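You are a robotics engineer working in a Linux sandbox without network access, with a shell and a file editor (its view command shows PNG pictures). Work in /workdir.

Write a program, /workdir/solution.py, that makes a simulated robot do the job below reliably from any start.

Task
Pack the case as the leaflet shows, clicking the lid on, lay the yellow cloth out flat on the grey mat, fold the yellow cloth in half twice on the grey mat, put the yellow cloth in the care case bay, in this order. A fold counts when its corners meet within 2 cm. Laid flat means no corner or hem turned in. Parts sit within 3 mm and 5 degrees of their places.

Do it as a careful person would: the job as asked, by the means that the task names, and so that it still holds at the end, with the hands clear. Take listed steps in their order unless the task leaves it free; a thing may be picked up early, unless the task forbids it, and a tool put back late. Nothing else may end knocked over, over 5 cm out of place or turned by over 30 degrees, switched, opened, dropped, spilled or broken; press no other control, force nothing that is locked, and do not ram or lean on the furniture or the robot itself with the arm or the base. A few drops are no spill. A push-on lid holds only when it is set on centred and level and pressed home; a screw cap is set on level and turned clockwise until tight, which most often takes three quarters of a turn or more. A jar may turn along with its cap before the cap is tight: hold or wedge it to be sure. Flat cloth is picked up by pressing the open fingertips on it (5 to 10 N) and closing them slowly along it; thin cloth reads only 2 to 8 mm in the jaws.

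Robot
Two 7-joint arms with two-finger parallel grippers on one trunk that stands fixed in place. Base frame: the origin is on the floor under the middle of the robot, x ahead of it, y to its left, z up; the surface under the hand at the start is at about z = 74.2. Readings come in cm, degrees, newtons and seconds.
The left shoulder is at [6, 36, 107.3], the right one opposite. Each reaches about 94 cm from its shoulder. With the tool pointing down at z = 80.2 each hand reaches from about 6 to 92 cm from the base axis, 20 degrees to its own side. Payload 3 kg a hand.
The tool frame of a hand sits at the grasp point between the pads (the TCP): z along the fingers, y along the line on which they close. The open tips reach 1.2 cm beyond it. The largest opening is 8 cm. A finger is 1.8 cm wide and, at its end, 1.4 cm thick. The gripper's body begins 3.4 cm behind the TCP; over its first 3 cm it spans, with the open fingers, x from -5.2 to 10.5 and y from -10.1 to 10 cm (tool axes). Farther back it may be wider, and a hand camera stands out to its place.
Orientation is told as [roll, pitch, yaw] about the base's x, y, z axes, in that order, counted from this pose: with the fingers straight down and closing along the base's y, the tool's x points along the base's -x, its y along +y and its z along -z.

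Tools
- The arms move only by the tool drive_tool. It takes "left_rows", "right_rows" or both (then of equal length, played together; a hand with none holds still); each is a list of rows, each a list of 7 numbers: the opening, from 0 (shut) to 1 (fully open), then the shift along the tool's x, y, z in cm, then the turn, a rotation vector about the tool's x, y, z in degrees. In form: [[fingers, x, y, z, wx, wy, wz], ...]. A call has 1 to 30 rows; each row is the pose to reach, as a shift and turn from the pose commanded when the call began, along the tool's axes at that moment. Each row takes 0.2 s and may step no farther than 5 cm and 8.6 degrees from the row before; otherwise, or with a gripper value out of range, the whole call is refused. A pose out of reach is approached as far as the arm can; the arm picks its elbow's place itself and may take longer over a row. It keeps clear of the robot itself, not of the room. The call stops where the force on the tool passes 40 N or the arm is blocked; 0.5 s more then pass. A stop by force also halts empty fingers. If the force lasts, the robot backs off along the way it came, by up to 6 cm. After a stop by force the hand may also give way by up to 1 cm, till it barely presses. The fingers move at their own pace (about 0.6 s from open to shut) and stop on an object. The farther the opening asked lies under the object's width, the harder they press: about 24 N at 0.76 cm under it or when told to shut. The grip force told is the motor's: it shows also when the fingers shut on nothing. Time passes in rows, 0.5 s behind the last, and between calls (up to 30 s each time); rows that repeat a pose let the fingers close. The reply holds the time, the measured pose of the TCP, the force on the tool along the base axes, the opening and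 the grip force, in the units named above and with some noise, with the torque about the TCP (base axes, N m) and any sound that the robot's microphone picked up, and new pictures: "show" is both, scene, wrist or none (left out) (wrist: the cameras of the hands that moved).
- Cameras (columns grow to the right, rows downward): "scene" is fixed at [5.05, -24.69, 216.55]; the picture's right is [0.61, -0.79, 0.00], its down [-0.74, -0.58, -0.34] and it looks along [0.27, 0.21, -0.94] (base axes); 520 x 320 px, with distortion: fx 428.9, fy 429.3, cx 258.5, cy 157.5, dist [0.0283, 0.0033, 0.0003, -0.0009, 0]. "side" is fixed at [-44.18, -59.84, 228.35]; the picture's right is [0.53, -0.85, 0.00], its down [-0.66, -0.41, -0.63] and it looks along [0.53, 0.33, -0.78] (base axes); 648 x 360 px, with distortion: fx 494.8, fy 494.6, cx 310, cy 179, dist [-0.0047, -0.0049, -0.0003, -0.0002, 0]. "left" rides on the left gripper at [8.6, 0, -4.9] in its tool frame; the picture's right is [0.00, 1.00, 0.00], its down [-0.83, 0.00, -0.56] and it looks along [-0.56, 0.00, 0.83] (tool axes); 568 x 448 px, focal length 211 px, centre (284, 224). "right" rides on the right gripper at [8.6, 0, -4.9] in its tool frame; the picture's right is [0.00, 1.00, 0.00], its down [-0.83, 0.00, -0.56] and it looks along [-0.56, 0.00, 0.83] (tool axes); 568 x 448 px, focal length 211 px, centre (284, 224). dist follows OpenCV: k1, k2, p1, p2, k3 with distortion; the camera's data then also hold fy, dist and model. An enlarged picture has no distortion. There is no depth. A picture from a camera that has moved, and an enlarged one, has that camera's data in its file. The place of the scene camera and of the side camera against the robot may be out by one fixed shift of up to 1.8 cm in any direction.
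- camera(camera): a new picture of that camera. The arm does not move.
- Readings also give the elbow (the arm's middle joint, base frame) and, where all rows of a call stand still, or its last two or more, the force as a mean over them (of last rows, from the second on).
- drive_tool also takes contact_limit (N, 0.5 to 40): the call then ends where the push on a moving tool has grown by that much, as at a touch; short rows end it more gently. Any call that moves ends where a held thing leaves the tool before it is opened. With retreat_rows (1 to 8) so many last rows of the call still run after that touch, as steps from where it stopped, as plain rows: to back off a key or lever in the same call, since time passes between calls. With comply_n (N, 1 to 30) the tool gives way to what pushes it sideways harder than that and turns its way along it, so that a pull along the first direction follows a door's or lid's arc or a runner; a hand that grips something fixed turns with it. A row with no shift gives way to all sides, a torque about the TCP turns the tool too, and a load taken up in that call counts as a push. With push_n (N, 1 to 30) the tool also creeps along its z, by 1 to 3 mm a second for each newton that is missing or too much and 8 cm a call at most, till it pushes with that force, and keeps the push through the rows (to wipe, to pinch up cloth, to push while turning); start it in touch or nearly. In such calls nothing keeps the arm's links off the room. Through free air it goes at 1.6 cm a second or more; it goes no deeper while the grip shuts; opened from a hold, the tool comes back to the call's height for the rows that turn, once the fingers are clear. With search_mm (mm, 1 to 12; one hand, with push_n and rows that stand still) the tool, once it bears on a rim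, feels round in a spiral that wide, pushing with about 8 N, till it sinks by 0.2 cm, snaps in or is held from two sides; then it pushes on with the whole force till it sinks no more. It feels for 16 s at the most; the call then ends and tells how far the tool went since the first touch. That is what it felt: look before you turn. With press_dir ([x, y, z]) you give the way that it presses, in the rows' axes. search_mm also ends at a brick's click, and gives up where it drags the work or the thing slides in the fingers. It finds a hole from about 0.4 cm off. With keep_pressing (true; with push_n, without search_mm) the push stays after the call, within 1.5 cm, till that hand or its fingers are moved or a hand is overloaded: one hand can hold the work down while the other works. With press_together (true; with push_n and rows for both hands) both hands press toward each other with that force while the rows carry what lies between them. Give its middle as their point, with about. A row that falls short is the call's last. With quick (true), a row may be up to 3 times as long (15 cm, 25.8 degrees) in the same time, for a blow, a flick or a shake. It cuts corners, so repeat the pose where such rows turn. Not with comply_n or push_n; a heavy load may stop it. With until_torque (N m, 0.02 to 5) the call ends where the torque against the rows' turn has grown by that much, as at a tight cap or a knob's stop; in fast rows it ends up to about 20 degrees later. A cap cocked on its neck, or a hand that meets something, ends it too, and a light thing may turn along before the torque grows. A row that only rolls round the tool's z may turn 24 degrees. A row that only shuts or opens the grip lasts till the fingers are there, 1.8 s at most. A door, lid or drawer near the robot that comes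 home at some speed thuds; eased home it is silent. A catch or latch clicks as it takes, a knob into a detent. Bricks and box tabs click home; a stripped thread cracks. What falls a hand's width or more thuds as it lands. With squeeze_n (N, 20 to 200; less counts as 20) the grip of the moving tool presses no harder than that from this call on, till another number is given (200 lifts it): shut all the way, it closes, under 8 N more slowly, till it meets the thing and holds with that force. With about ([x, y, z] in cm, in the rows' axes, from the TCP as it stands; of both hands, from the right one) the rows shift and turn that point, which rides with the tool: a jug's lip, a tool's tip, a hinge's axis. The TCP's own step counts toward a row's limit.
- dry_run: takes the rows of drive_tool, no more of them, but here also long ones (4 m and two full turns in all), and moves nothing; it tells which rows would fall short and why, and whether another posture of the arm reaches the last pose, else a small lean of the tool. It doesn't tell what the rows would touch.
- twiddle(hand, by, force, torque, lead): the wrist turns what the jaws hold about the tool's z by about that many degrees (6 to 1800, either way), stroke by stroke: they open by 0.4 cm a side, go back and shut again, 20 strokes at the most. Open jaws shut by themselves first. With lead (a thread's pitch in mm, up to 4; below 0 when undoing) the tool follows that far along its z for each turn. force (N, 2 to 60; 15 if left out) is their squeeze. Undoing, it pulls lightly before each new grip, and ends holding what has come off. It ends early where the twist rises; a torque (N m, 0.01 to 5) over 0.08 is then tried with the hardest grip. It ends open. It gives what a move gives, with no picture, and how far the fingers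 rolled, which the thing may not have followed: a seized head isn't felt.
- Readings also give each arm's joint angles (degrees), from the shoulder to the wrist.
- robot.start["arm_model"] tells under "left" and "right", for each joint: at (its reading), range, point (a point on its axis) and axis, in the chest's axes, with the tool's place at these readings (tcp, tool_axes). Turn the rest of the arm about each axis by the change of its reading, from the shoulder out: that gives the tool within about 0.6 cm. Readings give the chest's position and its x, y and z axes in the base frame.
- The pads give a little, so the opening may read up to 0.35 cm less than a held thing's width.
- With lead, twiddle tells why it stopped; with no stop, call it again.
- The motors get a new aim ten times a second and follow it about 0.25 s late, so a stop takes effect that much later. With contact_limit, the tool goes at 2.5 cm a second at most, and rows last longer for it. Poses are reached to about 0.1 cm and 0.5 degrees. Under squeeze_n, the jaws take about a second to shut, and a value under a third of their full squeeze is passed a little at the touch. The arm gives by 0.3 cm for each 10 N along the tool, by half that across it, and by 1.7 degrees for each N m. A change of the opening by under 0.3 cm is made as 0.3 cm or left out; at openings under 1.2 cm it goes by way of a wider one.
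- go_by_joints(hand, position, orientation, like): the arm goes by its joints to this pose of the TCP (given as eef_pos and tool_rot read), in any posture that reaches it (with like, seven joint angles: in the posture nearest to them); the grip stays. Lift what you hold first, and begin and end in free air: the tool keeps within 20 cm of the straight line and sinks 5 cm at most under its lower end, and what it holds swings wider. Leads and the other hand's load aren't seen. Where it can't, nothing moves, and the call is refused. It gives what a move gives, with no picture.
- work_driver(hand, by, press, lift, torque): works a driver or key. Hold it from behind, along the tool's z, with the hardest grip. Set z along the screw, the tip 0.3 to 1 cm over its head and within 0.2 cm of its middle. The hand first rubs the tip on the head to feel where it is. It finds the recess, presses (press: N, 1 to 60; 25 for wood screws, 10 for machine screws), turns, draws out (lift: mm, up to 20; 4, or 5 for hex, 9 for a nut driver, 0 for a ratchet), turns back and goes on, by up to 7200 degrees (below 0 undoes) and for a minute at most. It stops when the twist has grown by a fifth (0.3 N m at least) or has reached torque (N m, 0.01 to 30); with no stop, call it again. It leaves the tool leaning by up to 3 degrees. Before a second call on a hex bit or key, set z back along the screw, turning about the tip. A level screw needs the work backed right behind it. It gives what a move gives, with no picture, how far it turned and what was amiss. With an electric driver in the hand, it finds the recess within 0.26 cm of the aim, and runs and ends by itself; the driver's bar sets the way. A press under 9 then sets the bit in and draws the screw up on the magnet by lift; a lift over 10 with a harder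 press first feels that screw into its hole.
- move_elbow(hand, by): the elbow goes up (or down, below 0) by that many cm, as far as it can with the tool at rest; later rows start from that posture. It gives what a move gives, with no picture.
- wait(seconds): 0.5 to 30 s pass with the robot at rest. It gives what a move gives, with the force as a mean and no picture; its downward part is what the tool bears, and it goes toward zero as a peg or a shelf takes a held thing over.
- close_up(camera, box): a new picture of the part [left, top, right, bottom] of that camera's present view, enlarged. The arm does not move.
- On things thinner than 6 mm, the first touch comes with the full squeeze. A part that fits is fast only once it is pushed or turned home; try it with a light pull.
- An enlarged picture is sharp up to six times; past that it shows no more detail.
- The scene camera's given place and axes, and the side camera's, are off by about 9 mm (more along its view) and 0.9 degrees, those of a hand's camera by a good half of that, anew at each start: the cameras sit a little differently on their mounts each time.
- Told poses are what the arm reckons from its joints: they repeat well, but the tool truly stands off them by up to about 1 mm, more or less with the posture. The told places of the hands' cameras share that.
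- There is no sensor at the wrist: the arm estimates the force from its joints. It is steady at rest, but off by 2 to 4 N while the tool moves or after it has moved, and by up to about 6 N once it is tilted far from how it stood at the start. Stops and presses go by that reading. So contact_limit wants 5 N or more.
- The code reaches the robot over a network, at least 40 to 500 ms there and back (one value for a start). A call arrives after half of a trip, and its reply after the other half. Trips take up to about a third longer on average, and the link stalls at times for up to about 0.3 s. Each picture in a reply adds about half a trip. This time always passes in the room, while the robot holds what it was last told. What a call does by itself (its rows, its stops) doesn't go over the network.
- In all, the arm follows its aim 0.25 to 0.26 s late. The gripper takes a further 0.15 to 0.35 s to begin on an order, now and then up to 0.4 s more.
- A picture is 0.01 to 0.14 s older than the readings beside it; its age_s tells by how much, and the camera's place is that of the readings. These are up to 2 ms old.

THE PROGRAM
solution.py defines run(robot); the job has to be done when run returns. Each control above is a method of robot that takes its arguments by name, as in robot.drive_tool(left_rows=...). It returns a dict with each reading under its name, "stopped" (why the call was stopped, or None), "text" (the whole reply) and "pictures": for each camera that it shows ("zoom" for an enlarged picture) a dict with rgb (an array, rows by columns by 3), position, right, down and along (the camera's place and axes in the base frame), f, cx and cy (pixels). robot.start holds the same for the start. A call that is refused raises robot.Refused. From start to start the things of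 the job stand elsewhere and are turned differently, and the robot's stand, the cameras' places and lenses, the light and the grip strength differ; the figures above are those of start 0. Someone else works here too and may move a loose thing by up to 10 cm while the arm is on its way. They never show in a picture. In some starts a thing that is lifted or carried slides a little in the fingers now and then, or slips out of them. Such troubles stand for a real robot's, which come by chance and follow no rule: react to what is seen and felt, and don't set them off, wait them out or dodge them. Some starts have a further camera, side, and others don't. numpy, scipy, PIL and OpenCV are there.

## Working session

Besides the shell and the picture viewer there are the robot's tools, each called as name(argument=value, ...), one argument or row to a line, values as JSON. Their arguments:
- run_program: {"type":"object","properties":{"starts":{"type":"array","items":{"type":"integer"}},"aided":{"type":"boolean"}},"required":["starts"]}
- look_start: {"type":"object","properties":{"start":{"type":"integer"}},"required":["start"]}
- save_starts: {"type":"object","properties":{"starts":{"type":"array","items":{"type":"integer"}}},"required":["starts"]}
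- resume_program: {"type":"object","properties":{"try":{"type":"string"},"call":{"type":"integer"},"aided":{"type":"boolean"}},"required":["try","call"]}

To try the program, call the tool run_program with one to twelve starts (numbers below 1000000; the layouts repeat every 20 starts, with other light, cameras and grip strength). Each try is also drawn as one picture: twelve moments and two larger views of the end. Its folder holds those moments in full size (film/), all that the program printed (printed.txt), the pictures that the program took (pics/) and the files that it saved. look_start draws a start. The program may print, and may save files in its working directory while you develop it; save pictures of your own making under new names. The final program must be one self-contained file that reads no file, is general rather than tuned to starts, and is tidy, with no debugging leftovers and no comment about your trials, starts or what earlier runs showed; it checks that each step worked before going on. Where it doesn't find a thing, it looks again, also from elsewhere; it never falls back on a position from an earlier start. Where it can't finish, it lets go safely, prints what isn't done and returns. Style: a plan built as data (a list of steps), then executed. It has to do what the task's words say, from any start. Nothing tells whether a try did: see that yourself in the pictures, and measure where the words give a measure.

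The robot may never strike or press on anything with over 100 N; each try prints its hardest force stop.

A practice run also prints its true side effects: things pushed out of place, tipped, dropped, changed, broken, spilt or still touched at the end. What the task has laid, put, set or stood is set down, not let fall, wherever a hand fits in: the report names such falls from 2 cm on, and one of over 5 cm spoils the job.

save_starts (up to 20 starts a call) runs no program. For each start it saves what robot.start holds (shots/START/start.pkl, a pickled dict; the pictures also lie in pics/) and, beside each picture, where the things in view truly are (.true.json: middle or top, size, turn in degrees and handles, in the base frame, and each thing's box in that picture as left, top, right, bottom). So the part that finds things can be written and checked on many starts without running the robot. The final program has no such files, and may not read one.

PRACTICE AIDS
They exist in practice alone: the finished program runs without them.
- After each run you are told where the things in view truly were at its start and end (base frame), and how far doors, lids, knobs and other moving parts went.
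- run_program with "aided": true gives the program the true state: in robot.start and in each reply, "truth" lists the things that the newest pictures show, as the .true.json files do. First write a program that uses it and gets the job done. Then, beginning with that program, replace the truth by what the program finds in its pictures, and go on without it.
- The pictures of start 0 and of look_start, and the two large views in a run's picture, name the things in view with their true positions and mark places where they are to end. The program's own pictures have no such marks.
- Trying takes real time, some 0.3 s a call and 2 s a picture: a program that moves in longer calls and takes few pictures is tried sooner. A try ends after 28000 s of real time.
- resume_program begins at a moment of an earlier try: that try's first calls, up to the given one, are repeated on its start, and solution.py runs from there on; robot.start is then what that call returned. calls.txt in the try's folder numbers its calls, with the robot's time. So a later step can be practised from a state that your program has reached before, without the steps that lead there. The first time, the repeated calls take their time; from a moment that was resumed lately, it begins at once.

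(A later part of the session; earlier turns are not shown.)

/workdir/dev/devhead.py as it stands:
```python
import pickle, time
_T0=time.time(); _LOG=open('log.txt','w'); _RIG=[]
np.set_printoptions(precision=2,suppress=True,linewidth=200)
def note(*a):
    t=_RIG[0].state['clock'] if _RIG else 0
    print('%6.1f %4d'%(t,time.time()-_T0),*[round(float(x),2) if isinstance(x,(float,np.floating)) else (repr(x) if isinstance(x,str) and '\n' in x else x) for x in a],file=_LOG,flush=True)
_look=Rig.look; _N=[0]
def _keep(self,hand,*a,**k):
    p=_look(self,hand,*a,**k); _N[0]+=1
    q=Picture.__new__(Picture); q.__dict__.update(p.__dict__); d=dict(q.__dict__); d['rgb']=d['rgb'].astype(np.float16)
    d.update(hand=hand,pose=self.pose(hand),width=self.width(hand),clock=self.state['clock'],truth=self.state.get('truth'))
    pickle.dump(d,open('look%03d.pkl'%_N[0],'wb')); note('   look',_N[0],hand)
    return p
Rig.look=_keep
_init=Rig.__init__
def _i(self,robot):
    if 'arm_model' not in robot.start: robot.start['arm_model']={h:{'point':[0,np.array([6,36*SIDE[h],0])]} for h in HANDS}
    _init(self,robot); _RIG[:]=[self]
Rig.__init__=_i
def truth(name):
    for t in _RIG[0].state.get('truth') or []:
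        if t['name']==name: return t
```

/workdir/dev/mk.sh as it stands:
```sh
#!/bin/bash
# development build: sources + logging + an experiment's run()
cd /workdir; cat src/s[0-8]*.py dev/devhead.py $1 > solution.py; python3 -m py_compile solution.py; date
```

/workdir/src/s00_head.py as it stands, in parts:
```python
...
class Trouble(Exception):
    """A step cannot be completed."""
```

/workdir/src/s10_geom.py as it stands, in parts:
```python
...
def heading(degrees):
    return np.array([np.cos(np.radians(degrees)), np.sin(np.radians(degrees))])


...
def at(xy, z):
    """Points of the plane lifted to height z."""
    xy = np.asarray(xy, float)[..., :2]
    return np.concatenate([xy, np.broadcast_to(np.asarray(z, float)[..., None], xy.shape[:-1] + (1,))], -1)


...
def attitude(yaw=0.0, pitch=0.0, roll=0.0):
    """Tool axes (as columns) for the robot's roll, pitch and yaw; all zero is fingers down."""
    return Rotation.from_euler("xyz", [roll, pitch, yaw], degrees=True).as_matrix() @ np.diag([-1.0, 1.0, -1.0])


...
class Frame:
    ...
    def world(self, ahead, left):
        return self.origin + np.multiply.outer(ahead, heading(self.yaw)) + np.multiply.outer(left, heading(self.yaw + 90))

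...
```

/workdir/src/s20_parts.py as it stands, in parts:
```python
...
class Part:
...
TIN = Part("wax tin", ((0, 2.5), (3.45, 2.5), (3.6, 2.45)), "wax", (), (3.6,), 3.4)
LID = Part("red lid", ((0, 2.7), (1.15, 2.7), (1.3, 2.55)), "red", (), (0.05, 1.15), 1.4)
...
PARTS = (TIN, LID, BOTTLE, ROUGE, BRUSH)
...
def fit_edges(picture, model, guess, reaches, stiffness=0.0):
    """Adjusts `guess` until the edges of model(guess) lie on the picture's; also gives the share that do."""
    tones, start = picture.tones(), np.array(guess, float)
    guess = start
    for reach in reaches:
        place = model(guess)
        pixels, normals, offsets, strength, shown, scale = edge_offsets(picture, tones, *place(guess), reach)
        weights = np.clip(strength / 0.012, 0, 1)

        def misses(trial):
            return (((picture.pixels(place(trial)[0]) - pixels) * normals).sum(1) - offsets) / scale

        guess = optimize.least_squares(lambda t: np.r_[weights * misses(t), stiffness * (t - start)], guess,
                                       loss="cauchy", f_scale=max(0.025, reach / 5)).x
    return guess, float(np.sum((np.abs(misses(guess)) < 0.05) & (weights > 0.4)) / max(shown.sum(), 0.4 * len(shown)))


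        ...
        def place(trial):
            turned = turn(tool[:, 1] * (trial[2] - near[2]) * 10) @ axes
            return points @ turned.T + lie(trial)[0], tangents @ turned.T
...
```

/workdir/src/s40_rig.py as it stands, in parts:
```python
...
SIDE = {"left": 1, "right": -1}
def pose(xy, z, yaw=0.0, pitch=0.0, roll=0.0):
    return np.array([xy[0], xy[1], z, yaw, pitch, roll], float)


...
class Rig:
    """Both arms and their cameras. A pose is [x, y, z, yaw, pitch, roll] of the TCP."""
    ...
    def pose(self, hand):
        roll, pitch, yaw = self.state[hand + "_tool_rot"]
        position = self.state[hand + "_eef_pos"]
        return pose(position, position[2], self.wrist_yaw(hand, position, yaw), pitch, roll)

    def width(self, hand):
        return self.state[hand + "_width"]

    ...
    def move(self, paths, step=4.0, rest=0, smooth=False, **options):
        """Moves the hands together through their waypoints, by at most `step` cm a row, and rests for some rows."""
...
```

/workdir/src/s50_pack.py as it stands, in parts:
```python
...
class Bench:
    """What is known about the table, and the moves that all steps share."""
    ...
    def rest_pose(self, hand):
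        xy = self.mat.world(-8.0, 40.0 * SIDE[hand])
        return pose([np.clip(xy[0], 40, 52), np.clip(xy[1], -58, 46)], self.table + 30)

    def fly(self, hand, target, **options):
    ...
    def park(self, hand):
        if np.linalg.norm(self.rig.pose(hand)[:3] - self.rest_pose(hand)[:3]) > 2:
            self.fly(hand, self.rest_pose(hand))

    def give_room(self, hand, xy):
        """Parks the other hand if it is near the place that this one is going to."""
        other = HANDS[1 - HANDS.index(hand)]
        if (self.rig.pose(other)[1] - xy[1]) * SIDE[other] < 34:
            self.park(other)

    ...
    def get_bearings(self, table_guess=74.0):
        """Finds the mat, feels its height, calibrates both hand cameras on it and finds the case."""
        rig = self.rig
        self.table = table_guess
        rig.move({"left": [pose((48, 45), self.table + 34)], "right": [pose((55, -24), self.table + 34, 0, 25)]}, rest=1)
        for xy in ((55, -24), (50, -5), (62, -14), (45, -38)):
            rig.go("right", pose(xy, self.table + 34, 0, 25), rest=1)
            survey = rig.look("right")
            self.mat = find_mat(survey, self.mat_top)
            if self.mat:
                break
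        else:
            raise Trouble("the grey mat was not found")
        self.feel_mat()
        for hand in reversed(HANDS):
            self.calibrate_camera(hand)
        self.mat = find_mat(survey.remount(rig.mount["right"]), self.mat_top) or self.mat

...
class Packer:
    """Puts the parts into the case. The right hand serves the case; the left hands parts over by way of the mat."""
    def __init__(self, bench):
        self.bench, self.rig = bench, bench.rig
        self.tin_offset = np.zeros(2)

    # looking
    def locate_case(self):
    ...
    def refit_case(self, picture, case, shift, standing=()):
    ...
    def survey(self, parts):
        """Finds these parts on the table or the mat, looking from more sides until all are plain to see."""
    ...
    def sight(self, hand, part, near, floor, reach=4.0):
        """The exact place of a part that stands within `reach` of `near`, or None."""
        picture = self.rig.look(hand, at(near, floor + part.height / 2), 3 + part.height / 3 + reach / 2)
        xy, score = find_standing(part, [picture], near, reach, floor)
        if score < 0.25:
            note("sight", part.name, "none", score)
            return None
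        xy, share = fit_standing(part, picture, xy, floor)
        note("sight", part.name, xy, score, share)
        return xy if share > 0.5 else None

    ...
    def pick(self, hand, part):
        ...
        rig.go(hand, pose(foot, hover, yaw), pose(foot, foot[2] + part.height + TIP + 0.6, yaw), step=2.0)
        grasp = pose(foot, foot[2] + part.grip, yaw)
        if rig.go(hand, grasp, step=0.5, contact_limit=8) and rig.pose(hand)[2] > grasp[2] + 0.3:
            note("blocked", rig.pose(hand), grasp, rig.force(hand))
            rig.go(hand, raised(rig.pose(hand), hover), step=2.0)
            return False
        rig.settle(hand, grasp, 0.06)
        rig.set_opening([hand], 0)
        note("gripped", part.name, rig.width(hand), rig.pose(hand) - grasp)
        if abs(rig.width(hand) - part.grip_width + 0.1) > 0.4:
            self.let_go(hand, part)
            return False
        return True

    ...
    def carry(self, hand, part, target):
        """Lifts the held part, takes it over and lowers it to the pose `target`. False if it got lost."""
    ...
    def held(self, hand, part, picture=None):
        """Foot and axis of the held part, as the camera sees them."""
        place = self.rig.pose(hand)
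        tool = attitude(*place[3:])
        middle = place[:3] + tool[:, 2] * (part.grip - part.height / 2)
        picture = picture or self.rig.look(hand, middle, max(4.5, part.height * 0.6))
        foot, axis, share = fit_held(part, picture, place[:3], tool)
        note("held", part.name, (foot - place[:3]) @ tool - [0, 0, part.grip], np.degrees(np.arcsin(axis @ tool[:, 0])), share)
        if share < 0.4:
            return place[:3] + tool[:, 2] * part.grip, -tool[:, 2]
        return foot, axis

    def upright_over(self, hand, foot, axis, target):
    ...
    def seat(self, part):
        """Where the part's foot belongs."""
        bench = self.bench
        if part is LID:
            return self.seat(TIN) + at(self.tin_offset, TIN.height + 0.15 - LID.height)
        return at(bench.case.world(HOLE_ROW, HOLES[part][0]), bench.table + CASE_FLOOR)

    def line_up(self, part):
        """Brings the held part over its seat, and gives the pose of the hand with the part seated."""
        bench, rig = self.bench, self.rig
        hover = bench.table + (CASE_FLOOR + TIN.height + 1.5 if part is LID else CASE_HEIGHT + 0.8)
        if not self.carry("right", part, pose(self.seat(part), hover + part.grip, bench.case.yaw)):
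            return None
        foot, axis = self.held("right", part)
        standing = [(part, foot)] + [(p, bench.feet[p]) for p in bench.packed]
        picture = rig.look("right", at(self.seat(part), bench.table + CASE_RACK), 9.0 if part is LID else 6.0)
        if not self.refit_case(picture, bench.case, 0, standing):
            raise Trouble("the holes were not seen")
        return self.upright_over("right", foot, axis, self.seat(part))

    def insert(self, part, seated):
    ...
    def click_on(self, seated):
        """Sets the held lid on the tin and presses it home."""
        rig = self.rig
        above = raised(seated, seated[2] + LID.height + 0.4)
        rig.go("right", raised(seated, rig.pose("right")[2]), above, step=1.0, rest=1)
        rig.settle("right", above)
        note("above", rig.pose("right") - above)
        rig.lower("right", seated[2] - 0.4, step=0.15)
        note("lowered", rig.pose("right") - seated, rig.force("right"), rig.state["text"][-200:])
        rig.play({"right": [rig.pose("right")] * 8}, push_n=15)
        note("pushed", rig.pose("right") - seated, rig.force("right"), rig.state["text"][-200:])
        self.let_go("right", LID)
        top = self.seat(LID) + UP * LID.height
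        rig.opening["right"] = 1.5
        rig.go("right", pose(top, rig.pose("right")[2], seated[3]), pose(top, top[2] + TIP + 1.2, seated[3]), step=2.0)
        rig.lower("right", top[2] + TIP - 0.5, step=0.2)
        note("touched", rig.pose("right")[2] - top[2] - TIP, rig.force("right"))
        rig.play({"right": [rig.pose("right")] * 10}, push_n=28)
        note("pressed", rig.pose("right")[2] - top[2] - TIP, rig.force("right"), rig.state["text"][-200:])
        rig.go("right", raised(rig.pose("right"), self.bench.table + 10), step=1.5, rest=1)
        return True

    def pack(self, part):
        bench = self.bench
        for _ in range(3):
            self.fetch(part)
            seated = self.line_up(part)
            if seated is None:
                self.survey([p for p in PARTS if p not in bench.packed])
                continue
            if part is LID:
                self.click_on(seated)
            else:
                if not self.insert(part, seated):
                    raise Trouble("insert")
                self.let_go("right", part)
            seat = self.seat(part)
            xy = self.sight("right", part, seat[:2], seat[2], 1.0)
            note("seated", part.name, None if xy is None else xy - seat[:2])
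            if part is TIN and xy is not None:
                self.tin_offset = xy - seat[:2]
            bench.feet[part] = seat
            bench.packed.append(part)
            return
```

View /workdir/v/held.png

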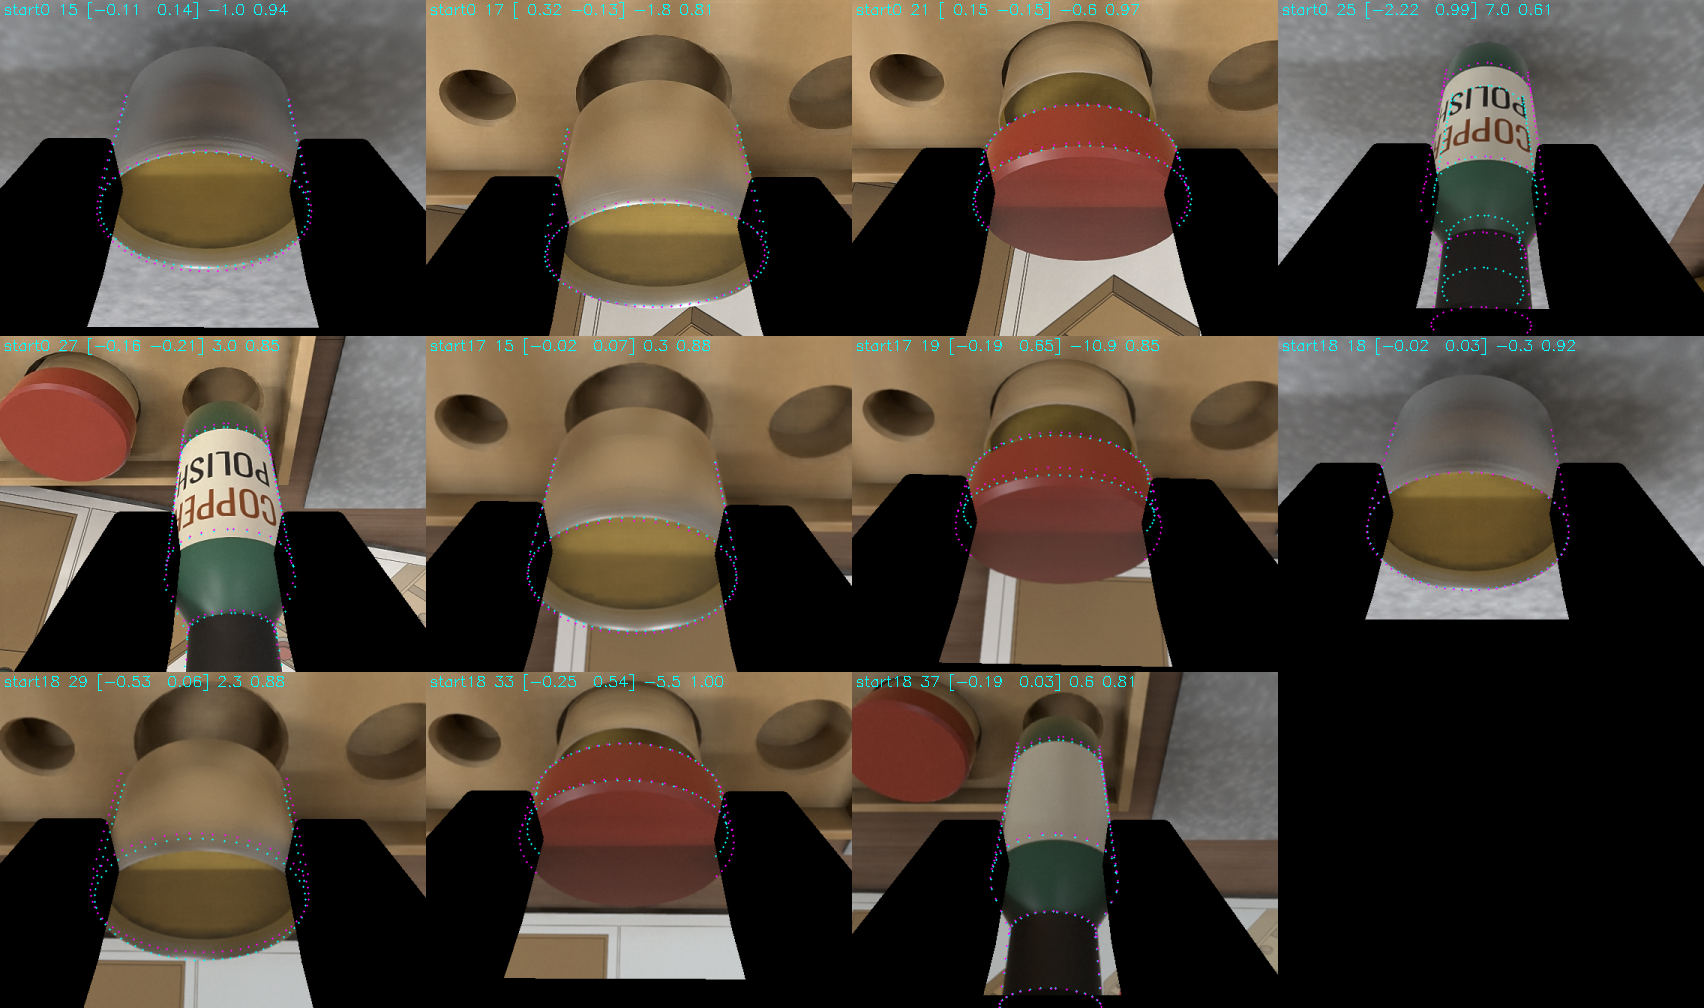

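View /workdir/runs/008_start18/film.png

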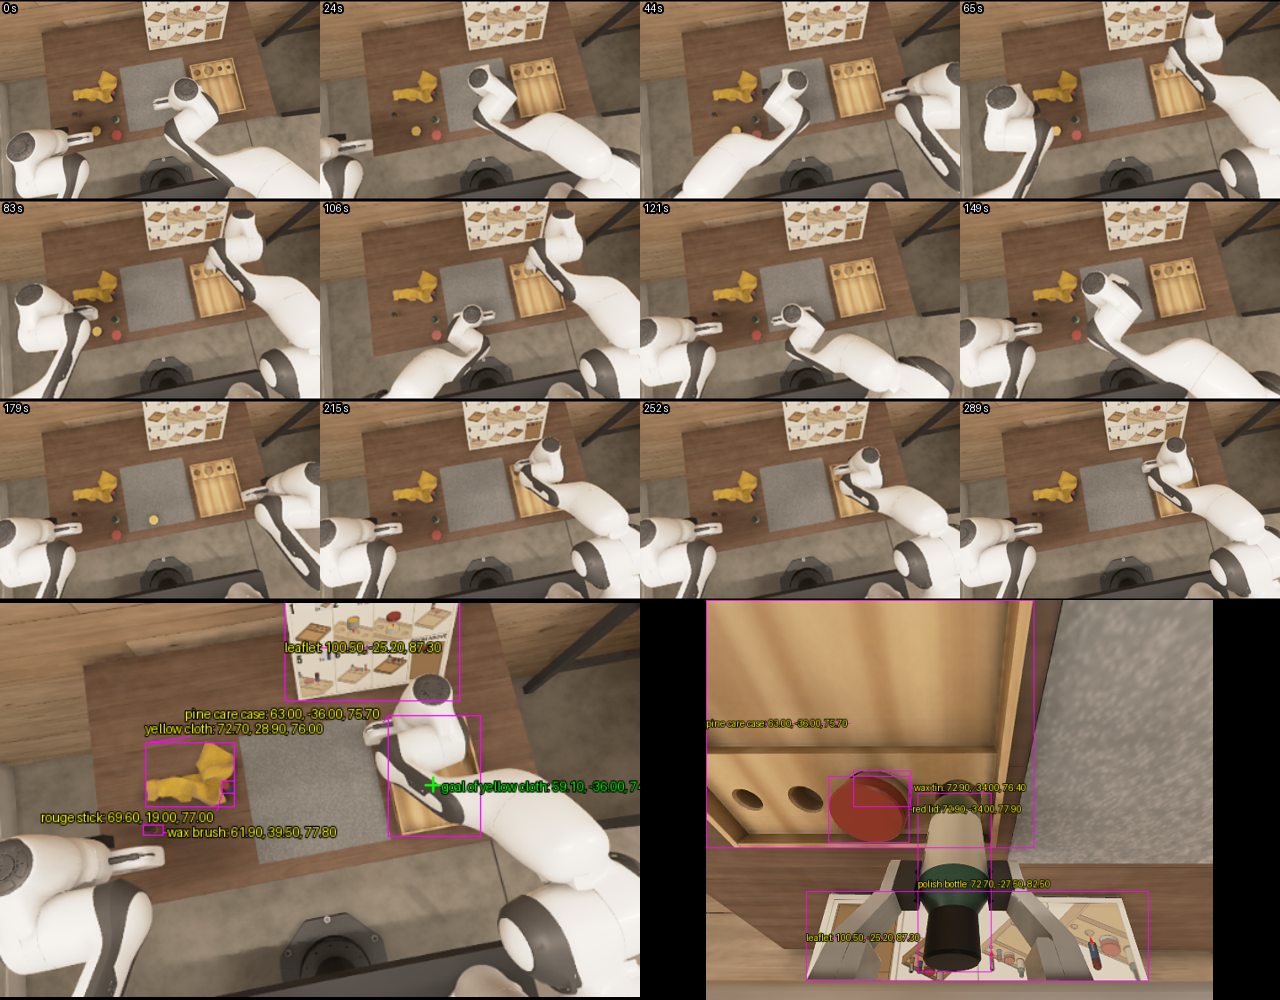

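```bash
cd /workdir && python3 - <<'EOF'
import re
p='src/s50_pack.py'; s=open(p).read()
s=s.replace('''        xy = self.mat.world(-8.0, 40.0 * SIDE[hand])
        return pose([np.clip(xy[0], 40, 52), np.clip(xy[1], -58, 46)], self.table + 30)
''','''        return pose((40, 56 * SIDE[hand]), self.table + 32)
''')
s=s.replace('''(self.rig.pose(other)[1] - xy[1]) * SIDE[other] < 34:''','''(self.rig.pose(other)[1] - xy[1]) * SIDE[other] < 55:''')
s=s.replace('''rig.move({"left": [pose((48, 45), self.table + 34)], "right"''','''rig.move({"left": [self.rest_pose("left")], "right"''')
s=s.replace('''        self.tin_offset = np.zeros(2)
''','')
s=s.replace('''at(self.tin_offset, TIN.height + 0.15 - LID.height)''','''UP * (TIN.height + 0.3 - LID.height)''')
s=s.replace('''            if part is TIN and xy is not None:
                self.tin_offset = xy - seat[:2]
''','')
s=s.replace('''        if not self.carry("right", part, pose(self.seat(part), hover + part.grip, bench.case.yaw)):
            return None
''','''        beyond = self.seat(part)[:2] + 2.5 * heading(bench.case.yaw)
        if not self.carry("right", part, pose(beyond, hover + part.grip, bench.case.yaw)):
            return None
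''')
s=s.replace('''9.0 if part is LID else 6.0)
        if not self.refit_case(picture, bench.case, 0, standing):
            raise Trouble("the holes were not seen")
''','''10.0)
        if not self.refit_case(picture, bench.case, 0, standing):
            note("HOLES NOT SEEN")
''')
s=s.replace('''        note("gripped", part.name, rig.width(hand), rig.pose(hand) - grasp)
''','''        note("gripped", part.name, rig.width(hand), rig.pose(hand) - grasp, rig.state[hand + "_grasp_force"], inhand(hand, part))
''')
s=s.replace('''np.degrees(np.arcsin(axis @ tool[:, 0])), share)
        if share < 0.4:
            return place[:3] + tool[:, 2] * part.grip, -tool[:, 2]
        return foot, axis
''','''np.degrees(np.arcsin(axis @ tool[:, 0])), share, inhand(hand, part))
        return place[:3] + tool[:, 2] * part.grip, -tool[:, 2]
''')
s=s.replace(''', rig.state["text"][-200:])''',')')
s=s.replace('''push_n=28)''','''push_n=30)''')
s=s.replace('''        note("sight", part.name, xy, score, share)
''','''        note("sight", part.name, xy, score, share, "err", xy - where(part.name)[:2])
''')
open(p,'w').write(s)
p='src/s20_parts.py'; s=open(p).read()
s=s.replace("max(shown.sum(), 0.4 * len(shown)))","max(shown.sum(), 25))")
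open(p,'w').write(s)
EOF
cat >> dev/devhead.py <<'EOF'
_SEEN={}
def where(name):
    t=truth(name) or _SEEN.get(name)
    if not t: return np.full(3,np.nan)
    return np.array(t.get('middle') or t.get('top'),float)
def inhand(hand,part):
    r=_RIG[0]; p=r.pose(hand); tool=attitude(*p[3:]); t=truth(part.name)
    if not t: return None
    return 'true',(where(part.name)-p[:3])@tool-[0,0,part.grip-part.height/2],{k:v for k,v in t.items() if k in('size','turn','tilt','lean')}
_play=Rig.play
def _p(self,tracks,**o):
    r=_play(self,tracks,**o)
    for t in self.state.get('truth') or []: _SEEN[t['name']]=t
    for l in self.state['text'].split('\n'):
        if l.startswith('heard'): note('   ',l,[k for k in self.state if 'hear' in k or 'sound' in k])
    if r and 'changed by as much' not in r: note('    STOP',r[:110])
    return r
Rig.play=_p
EOF
cat > dev/x_pack.py <<'EOF'
def run(robot):
    bench=Bench(robot); pk=Packer(bench)
    bench.get_bearings(); note('table',bench.table,bench.mat,bench.rig.mount)
    pk.locate_case(); pk.survey(PARTS)
    note(robot.start.get('truth'))
    try:
        for part in PARTS: pk.pack(part)
    except Trouble as e:
        note('TROUBLE',e); print('TROUBLE',e)
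    bench.park('right'); bench.park('left')
    pickle.dump({k:v for k,v in bench.__dict__.items() if k in('table',)}|{'mat':bench.mat.__dict__,'case':bench.case.__dict__,'mount':bench.rig.mount,'grey':bench.rig.grey},open('bench.pkl','wb'))
EOF
python3 -c "
import json;print(json.dumps(json.load(open('shots/18/pics/000_scene.true.json')))[:2500])"; dev/mk.sh dev/x_pack.py
```

```text
{"time_s": 0.0, "things": [{"name": "polish bottle", "centre": [55.7, 20.2, 78.4], "size": [3.4, 3.4, 8.7], "yaw": 29.0, "tilt": 0, "foot_top_z": [74.0, 82.7], "box": [180, 186, 195, 197]}, {"name": "wax tin", "centre": [51.8, 30.8, 75.8], "size": [5.0, 5.0, 3.6], "yaw": 109.0, "tilt": 0, "foot_top_z": [74.0, 77.6], "box": [148, 202, 167, 218]}, {"name": "rouge stick", "centre": [69.6, 19.0, 77.0], "size": [2.3, 2.3, 6.1], "yaw": 81.0, "tilt": 0, "foot_top_z": [74.0, 80.1], "box": [180, 144, 190, 154]}, {"name": "wax brush", "centre": [61.9, 39.5, 77.8], "size": [2.3, 2.3, 7.6], "yaw": -44.0, "tilt": 0, "foot_top_z": [74.0, 81.6], "box": [116, 180, 132, 188]}, {"name": "red lid", "centre": [47.8, 21.3, 74.6], "size": [5.4, 5.4, 1.3], "yaw": -117.0, "tilt": 0, "foot_top_z": [74.0, 75.3], "box": [181, 209, 198, 225]}, {"name": "yellow cloth", "centre": [72.7, 28.9, 76.0], "corners": [[65.9, 20.2, 77.1], [78.7, 16.8, 75.2], [75.3, 39.8, 75.8], [70.6, 41.4, 74.2]], "top_z": 79.9, "own_corners": [[70.0, 39.7, 74.1], [68.3, 30.1, 74.1], [84.3, 23.8, 74.1], [66.4, 21.4, 74.1]], "lies_open": 0.28, "box": [118, 113, 190, 165]}, {"name": "grey mat", "top": [66.0, -3.5, 74.2], "size": [36.0, 36.0], "yaw": -90.0}, {"name": "care case bay", "top": [59.1, -36.0, 74.6], "size": [22.6, 19.6], "yaw": -90.0}, {"name": "pine care case", "centre": [63.0, -36.0, 75.7], "size": [24.0, 29.0, 3.4], "yaw": -90.0,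 "tilt": 0, "foot_top_z": [74.0, 77.4], "box": [306, 91, 400, 184]}]}
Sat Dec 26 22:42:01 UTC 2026
```

```bash
cd /workdir && sed -i "s/t.get('middle') or t.get('top')/t.get('centre') or t.get('top')/; s/('size','turn','tilt','lean')/('tilt',)/" dev/devhead.py && sed -i "/note(robot.start.get('truth'))/d" dev/x_pack.py && dev/mk.sh dev/x_pack.py
```

```text
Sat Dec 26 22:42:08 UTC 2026
```

run_program(
  starts=[0,1,2,3,4,5,6,17,18,38],
  aided=true,
)

```text
start 0: the program ran to its end; ended at 283 s after 151 calls; force stops 0; side effects: none; picture: runs/009_start0/film.png
truly, at the start (base frame, cm): polish bottle middle [37.8, 37.2, 78.4], turned -79.0 degrees; wax tin middle [44.9, 41.0, 75.8], turned 169.0 degrees; rouge stick middle [46.4, 23.5, 77.0], turned -100.0 degrees; wax brush middle [54.3, 19.7, 77.8], turned 28.0 degrees; red lid middle [35.2, 18.0, 74.6], turned -126.0 degrees; yellow cloth middle [58.6, 31.5, 75.8], its own corners [[55.6, 42.4, 74.1], [55.5, 33.3, 74.1], [69.1, 23.7, 74.1], [48.5, 27.6, 74.1]], 30% lying open; grey mat top [51.0, -3.5, 74.2], turned -90.0 degrees; care case bay top [44.1, -36.0, 74.6], turned -90.0 degrees; pine care case middle [48.0, -36.0, 75.7], turned -90.0 degrees; leaflet middle [79.4, -28.9, 87.3], turned -107.0 degrees
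truly, at the end (base frame, cm): polish bottle middle [58.0, -27.4, 78.9], turned -80.0 degrees; wax tin middle [58.1, -33.9, 76.4], turned -42.0 degrees; rouge stick middle [58.0, -40.1, 77.6], turned -100.0 degrees; wax brush middle [58.0, -44.9, 78.4], turned -22.0 degrees; red lid middle [58.1, -33.9, 77.9], turned -126.0 degrees; yellow cloth middle [58.6, 31.5, 75.8], its own corners [[55.6, 42.4, 74.1], [55.5, 33.3, 74.1], [69.1, 23.7, 74.1], [48.5, 27.6, 74.1]], 30% lying open; grey mat top [51.0, -3.5, 74.2], turned -90.0 degrees; care case bay top [44.1, -36.0, 74.6], turned -90.0 degrees; pine care case middle [48.0, -36.0, 75.7], turned -90.0 degrees

start 1: the program ran to its end; ended at 361 s after 193 calls; force stops 0; side effects: none; picture: runs/009_start1/film.png
truly, at the start (base frame, cm): polish bottle middle [37.3, 26.9, 78.4], turned 141.0 degrees; wax tin middle [50.1, 24.1, 75.8], turned -174.0 degrees; rouge stick middle [46.9, 15.7, 77.0], turned 0.0 degrees; wax brush middle [57.0, 41.8, 77.8], turned -4.0 degrees; red lid middle [40.0, 19.2, 74.6], turned 136.0 degrees; yellow cloth middle [67.3, 26.6, 75.8], its own corners [[66.8, 38.0, 74.1], [64.7, 29.4, 74.6], [75.9, 17.9, 74.1], [64.2, 23.6, 74.1]], 26% lying open; grey mat top [56.0, -8.5, 74.2], turned -90.0 degrees; care case bay top [49.1, -41.0, 74.6], turned -90.0 degrees; pine care case middle [53.0, -41.0, 75.7], turned -90.0 degrees; leaflet middle [84.9, -26.7, 87.3], turned -100.0 degrees
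truly, at the end (base frame, cm): polish bottle middle [63.0, -32.3, 78.9], turned 147.0 degrees; wax tin middle [63.1, -38.9, 76.4], turned 57.0 degrees; rouge stick middle [63.0, -45.1, 77.6], turned 6.0 degrees; wax brush middle [62.9, -49.9, 78.4], turned -6.0 degrees; red lid middle [63.1, -38.9, 77.9], turned 164.0 degrees; yellow cloth middle [67.3, 26.6, 75.8], its own corners [[66.8, 38.0, 74.1], [64.7, 29.4, 74.6], [75.9, 17.9, 74.1], [64.2, 23.6, 74.1]], 26% lying open; grey mat top [56.0, -8.5, 74.2], turned -90.0 degrees; care case bay top [49.1, -41.0, 74.6], turned -90.0 degrees; pine care case middle [53.0, -41.0, 75.7], turned -90.0 degrees

start 2: the program ran to its end; ended at 227 s after 176 calls; force stops 0; side effects: none; picture: runs/009_start2/film.png
truly, at the start (base frame, cm): polish bottle middle [33.0, 26.7, 78.4], turned -7.0 degrees; wax tin middle [34.6, 38.3, 75.8], turned -123.0 degrees; rouge stick middle [49.3, 21.5, 77.0], turned -122.0 degrees; wax brush middle [46.2, 16.4, 77.8], turned -159.0 degrees; red lid middle [36.5, 18.2, 74.6], turned -36.0 degrees; yellow cloth middle [63.2, 24.0, 75.8], its own corners [[60.5, 36.4, 74.1], [61.2, 26.9, 74.1], [71.1, 18.2, 74.1], [72.2, 18.9, 74.1]], 23% lying open; grey mat top [51.0, -8.5, 74.2], turned -90.0 degrees; care case bay top [44.1, -41.0, 74.6], turned -90.0 degrees; pine care case middle [48.0, -41.0, 75.7], turned -90.0 degrees; leaflet middle [83.3, -40.1, 87.3], turned -98.0 degrees
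truly, at the end (base frame, cm): polish bottle middle [33.0, 26.7, 78.4], turned -7.0 degrees; wax tin middle [34.6, 38.3, 75.8], turned -123.0 degrees; rouge stick middle [49.3, 21.5, 77.0], turned -122.0 degrees; wax brush middle [46.2, 16.4, 77.8], turned -159.0 degrees; red lid middle [36.5, 18.2, 74.6], turned -36.0 degrees; yellow cloth middle [63.2, 24.0, 75.8], its own corners [[60.5, 36.4, 74.1], [61.2, 26.9, 74.1], [71.1, 18.2, 74.1], [72.2, 18.9, 74.1]], 23% lying open; grey mat top [51.0, -8.5, 74.2], turned -90.0 degrees; care case bay top [44.1, -41.0, 74.6], turned -90.0 degrees; pine care case middle [48.0, -41.0, 75.7], turned -90.0 degrees
TROUBLE the wax tin could not be picked up

start 3: the program ran to its end; ended at 373 s after 185 calls; force stops 0; side effects: none; picture: runs/009_start3/film.png
truly, at the start (base frame, cm): polish bottle middle [63.3, 25.2, 78.4], turned -7.0 degrees; wax tin middle [40.9, 22.5, 75.8], turned 0.0 degrees; rouge stick middle [45.1, 37.7, 77.0], turned 1.0 degrees; wax brush middle [51.7, 29.8, 77.8], turned -151.0 degrees; red lid middle [43.5, 30.4, 74.6], turned 31.0 degrees; yellow cloth middle [73.1, 35.9, 75.9], its own corners [[72.0, 48.5, 74.5], [69.4, 39.0, 75.8], [81.6, 27.6, 74.1], [68.7, 32.2, 74.1]], 22% lying open; grey mat top [61.0, 1.5, 74.2], turned -90.0 degrees; care case bay top [54.1, -31.0, 74.6], turned -90.0 degrees; pine care case middle [58.0, -31.0, 75.7], turned -90.0 degrees
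truly, at the end (base frame, cm): polish bottle middle [67.9, -22.3, 78.9], turned -7.0 degrees; wax tin middle [68.0, -28.9, 76.4], turned 1.0 degrees; rouge stick middle [67.9, -35.0, 77.6], turned 1.0 degrees; wax brush middle [67.9, -39.9, 78.4], turned -150.0 degrees; red lid middle [68.0, -28.9, 77.9], turned 32.0 degrees; yellow cloth middle [73.1, 35.9, 75.9], its own corners [[72.0, 48.5, 74.5], [69.4, 39.0, 75.8], [81.6, 27.6, 74.1], [68.7, 32.2, 74.1]], 22% lying open; grey mat top [61.0, 1.5, 74.2], turned -90.0 degrees; care case bay top [54.0, -31.0, 74.6], turned -90.0 degrees; pine care case middle [58.0, -31.0, 75.7], turned -90.0 degrees

start 4: the program ran to its end; ended at 286 s after 158 calls; force stops 0; side effects: none; picture: runs/009_start4/film.png
truly, at the start (base frame, cm): polish bottle middle [34.4, 31.3, 78.4], turned 97.0 degrees; wax tin middle [31.8, 9.9, 75.8], turned 87.0 degrees; rouge stick middle [53.9, 8.3, 77.0], turned 69.0 degrees; wax brush middle [47.4, 15.8, 77.8], turned -155.0 degrees; red lid middle [39.7, 13.4, 74.6], turned 93.0 degrees; yellow cloth middle [60.4, 19.4, 76.1], its own corners [[56.4, 30.2, 74.1], [56.2, 20.6, 74.6], [70.2, 15.6, 74.1], [53.8, 10.5, 74.1]], 25% lying open; grey mat top [51.0, -13.5, 74.2], turned -90.0 degrees; care case bay top [44.1, -46.0, 74.6], turned -90.0 degrees; pine care case middle [48.0, -46.0, 75.7], turned -90.0 degrees; leaflet middle [80.3, -47.3, 87.3], turned -93.0 degrees
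truly, at the end (base frame, cm): polish bottle middle [58.4, -37.3, 78.9], turned 103.0 degrees; wax tin middle [58.4, -43.9, 76.4], turned 82.0 degrees; rouge stick middle [58.4, -50.0, 77.6], turned 39.0 degrees; wax brush middle [58.4, -54.8, 78.4], turned -155.0 degrees; red lid middle [58.4, -43.9, 77.9], turned 73.0 degrees; yellow cloth middle [60.4, 19.4, 76.1], its own corners [[56.4, 30.2, 74.1], [56.2, 20.6, 74.6], [70.2, 15.6, 74.1], [53.8, 10.5, 74.1]], 25% lying open; grey mat top [51.0, -13.5, 74.2], turned -90.0 degrees; care case bay top [44.4, -45.8, 74.6], turned -90.0 degrees; pine care case middle [48.4, -45.8, 75.7], turned -90.0 degrees

start 5: the program ran to its end; ended at 381 s after 187 calls; force stops 0; side effects: care brush is still touched; picture: runs/009_start5/film.png
truly, at the start (base frame, cm): polish bottle middle [57.5, 39.2, 78.4], turned 156.0 degrees; wax tin middle [51.6, 24.9, 75.8], turned -152.0 degrees; rouge stick middle [54.2, 34.0, 77.0], turned 98.0 degrees; wax brush middle [60.4, 20.5, 77.8], turned -131.0 degrees; red lid middle [42.4, 21.0, 74.6], turned -146.0 degrees; yellow cloth middle [67.4, 28.1, 75.9], its own corners [[64.9, 39.4, 74.1], [64.1, 29.2, 74.1], [77.6, 22.0, 74.1], [59.1, 21.9, 74.8]], 28% lying open; grey mat top [61.0, -3.5, 74.2], turned -90.0 degrees; care case bay top [54.1, -36.0, 74.6], turned -90.0 degrees; pine care case middle [58.0, -36.0, 75.7], turned -90.0 degrees; leaflet middle [93.5, -22.9, 87.3], turned -91.0 degrees
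truly, at the end (base frame, cm): polish bottle middle [68.1, -27.7, 78.9], turned 135.0 degrees; wax tin middle [68.1, -34.4, 76.4], turned -153.0 degrees; rouge stick middle [68.1, -40.5, 77.6], turned 88.0 degrees; wax brush middle [39.8, -55.4, 104.6], turned 167.0 degrees; red lid middle [68.1, -34.4, 77.9], turned -147.0 degrees; yellow cloth middle [65.2, -34.5, 78.1], its own corners [[54.8, -32.1, 74.7], [64.6, -19.3, 74.3], [63.4, -33.0, 75.0], [68.4, -46.8, 77.4]], 28% lying open; grey mat top [61.0, -3.5, 74.2], turned -90.0 degrees; care case bay top [54.1, -36.2, 74.6], turned -90.0 degrees; pine care case middle [58.0, -36.3, 75.7], turned -90.0 degrees
TROUBLE insert

start 6: the program ran to its end; ended at 401 s after 194 calls; force stops 1, the hardest at 40 N; side effects: none; picture: runs/009_start6/film.png
truly, at the start (base frame, cm): polish bottle middle [42.7, 40.0, 78.4], turned 128.0 degrees; wax tin middle [53.2, 22.8, 75.8], turned -165.0 degrees; rouge stick middle [52.3, 30.7, 77.0], turned 33.0 degrees; wax brush middle [45.3, 49.5, 77.8], turned 98.0 degrees; red lid middle [44.8, 32.0, 74.6], turned 33.0 degrees; yellow cloth middle [62.5, 35.7, 76.0], its own corners [[59.2, 47.8, 74.4], [59.8, 36.8, 74.3], [73.1, 30.6, 74.1], [53.3, 32.4, 74.1]], 29% lying open; grey mat top [56.0, 1.5, 74.2], turned -90.0 degrees; care case bay top [49.1, -31.0, 74.6], turned -90.0 degrees; pine care case middle [53.0, -31.0, 75.7], turned -90.0 degrees
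truly, at the end (base frame, cm): polish bottle middle [63.0, -22.5, 78.9], turned 124.0 degrees; wax tin middle [63.0, -29.1, 76.4], turned 150.0 degrees; rouge stick middle [62.9, -35.2, 77.6], turned 33.0 degrees; wax brush middle [62.9, -40.1, 78.4], turned 99.0 degrees; red lid middle [63.0, -29.1, 77.9], turned 35.0 degrees; yellow cloth middle [62.5, 35.7, 76.0], its own corners [[59.2, 47.8, 74.4], [59.8, 36.8, 74.3], [73.1, 30.6, 74.1], [53.3, 32.4, 74.1]], 29% lying open; grey mat top [56.0, 1.5, 74.2], turned -90.0 degrees; care case bay top [49.0, -31.0, 74.6], turned -90.0 degrees; pine care case middle [52.9, -31.0, 75.7], turned -90.0 degrees

start 17: the program ran to its end; ended at 242 s after 137 calls; force stops 0; side effects: none; picture: runs/009_start17/film.png
truly, at the start (base frame, cm): polish bottle middle [51.5, 10.8, 78.4], turned -168.0 degrees; wax tin middle [41.4, 16.5, 75.8], turned 177.0 degrees; rouge stick middle [42.0, 5.9, 77.0], turned -105.0 degrees; wax brush middle [46.0, 28.5, 77.8], turned 4.0 degrees; red lid middle [51.6, 1.7, 74.8], turned 53.0 degrees; yellow cloth middle [67.3, 19.4, 75.7], its own corners [[66.4, 30.3, 74.1], [64.6, 21.2, 74.1], [78.0, 12.3, 74.1], [56.1, 14.7, 74.1]], 33% lying open; grey mat top [61.0, -18.5, 74.2], turned -90.0 degrees; care case bay top [54.1, -51.0, 74.6], turned -90.0 degrees; pine care case middle [58.0, -51.0, 75.7], turned -90.0 degrees; leaflet middle [90.6, -32.6, 87.3], turned -92.0 degrees
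truly, at the end (base frame, cm): polish bottle middle [68.1, -42.4, 78.9], turned -168.0 degrees; wax tin middle [68.1, -48.9, 76.4], turned -162.0 degrees; rouge stick middle [68.0, -55.1, 77.6], turned -104.0 degrees; wax brush middle [68.1, -60.0, 78.4], turned 7.0 degrees; red lid middle [68.1, -48.9, 77.9], turned -56.0 degrees; yellow cloth middle [67.3, 19.4, 75.7], its own corners [[66.4, 30.3, 74.1], [64.6, 21.2, 74.1], [78.0, 12.3, 74.1], [56.1, 14.7, 74.1]], 33% lying open; grey mat top [61.0, -18.5, 74.2], turned -90.0 degrees; care case bay top [54.1, -51.0, 74.6], turned -90.0 degrees; pine care case middle [58.0, -51.0, 75.7], turned -90.0 degrees

start 18: the program ran to its end; ended at 437 s after 192 calls; force stops 0; side effects: none; picture: runs/009_start18/film.png
truly, at the start (base frame, cm): polish bottle middle [55.7, 20.2, 78.4], turned 29.0 degrees; wax tin middle [51.8, 30.8, 75.8], turned 109.0 degrees; rouge stick middle [69.6, 19.0, 77.0], turned 81.0 degrees; wax brush middle [61.9, 39.5, 77.8], turned -44.0 degrees; red lid middle [47.8, 21.3, 74.6], turned -117.0 degrees; yellow cloth middle [72.7, 28.9, 76.0], its own corners [[70.0, 39.7, 74.1], [68.3, 30.1, 74.1], [84.3, 23.8, 74.1], [66.4, 21.4, 74.1]], 28% lying open; grey mat top [66.0, -3.5, 74.2], turned -90.0 degrees; care case bay top [59.1, -36.0, 74.6], turned -90.0 degrees; pine care case middle [63.0, -36.0, 75.7], turned -90.0 degrees
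truly, at the end (base frame, cm): polish bottle middle [73.2, -27.4, 78.9], turned 29.0 degrees; wax tin middle [73.2, -33.9, 76.4], turned 94.0 degrees; rouge stick middle [73.2, -40.1, 77.6], turned 79.0 degrees; wax brush middle [73.1, -44.9, 78.4], turned -35.0 degrees; red lid middle [73.2, -33.9, 77.9], turned -116.0 degrees; yellow cloth middle [68.9, -26.3, 77.5], its own corners [[56.5, -20.2, 74.6], [71.6, -13.9, 74.3], [74.3, -24.2, 82.7], [67.9, -42.0, 75.2]], 36% lying open; grey mat top [66.0, -3.5, 74.2], turned -90.0 degrees; care case bay top [59.3, -35.9, 74.6], turned -90.0 degrees

start 38: the program ran to its end; ended at 355 s after 172 calls; force stops 0; side effects: none; picture: runs/009_start38/film.png
truly, at the start (base frame, cm): polish bottle middle [55.7, 20.2, 78.4], turned 29.0 degrees; wax tin middle [51.8, 30.8, 75.8], turned 109.0 degrees; rouge stick middle [69.6, 19.0, 77.0], turned 81.0 degrees; wax brush middle [61.9, 39.5, 77.8], turned -44.0 degrees; red lid middle [47.8, 21.3, 74.6], turned -117.0 degrees; yellow cloth middle [72.7, 28.9, 76.0], its own corners [[70.0, 39.6, 74.1], [68.3, 30.0, 74.1], [84.3, 23.8, 74.1], [66.4, 21.3, 74.1]], 28% lying open; grey mat top [66.0, -3.5, 74.2], turned -90.0 degrees; care case bay top [59.1, -36.0, 74.6], turned -90.0 degrees; pine care case middle [63.0, -36.0, 75.7], turned -90.0 degrees; leaflet middle [100.5, -25.2, 87.3], turned -91.0 degrees
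truly, at the end (base frame, cm): polish bottle middle [73.3, -27.3, 78.9], turned 28.0 degrees; wax tin middle [73.3, -33.9, 76.4], turned 160.0 degrees; rouge stick middle [73.2, -40.0, 77.6], turned 32.0 degrees; wax brush middle [73.2, -44.8, 78.4], turned -43.0 degrees; red lid middle [73.3, -33.9, 77.9], turned -116.0 degrees; yellow cloth middle [72.7, 28.7, 75.7], its own corners [[70.0, 39.7, 74.1], [68.3, 30.0, 74.1], [84.3, 23.8, 74.1], [66.2, 21.3, 74.1]], 30% lying open; grey mat top [66.0, -3.5, 74.2], turned -90.0 degrees; care case bay top [59.3, -35.9, 74.6], turned -90.0 degrees
```

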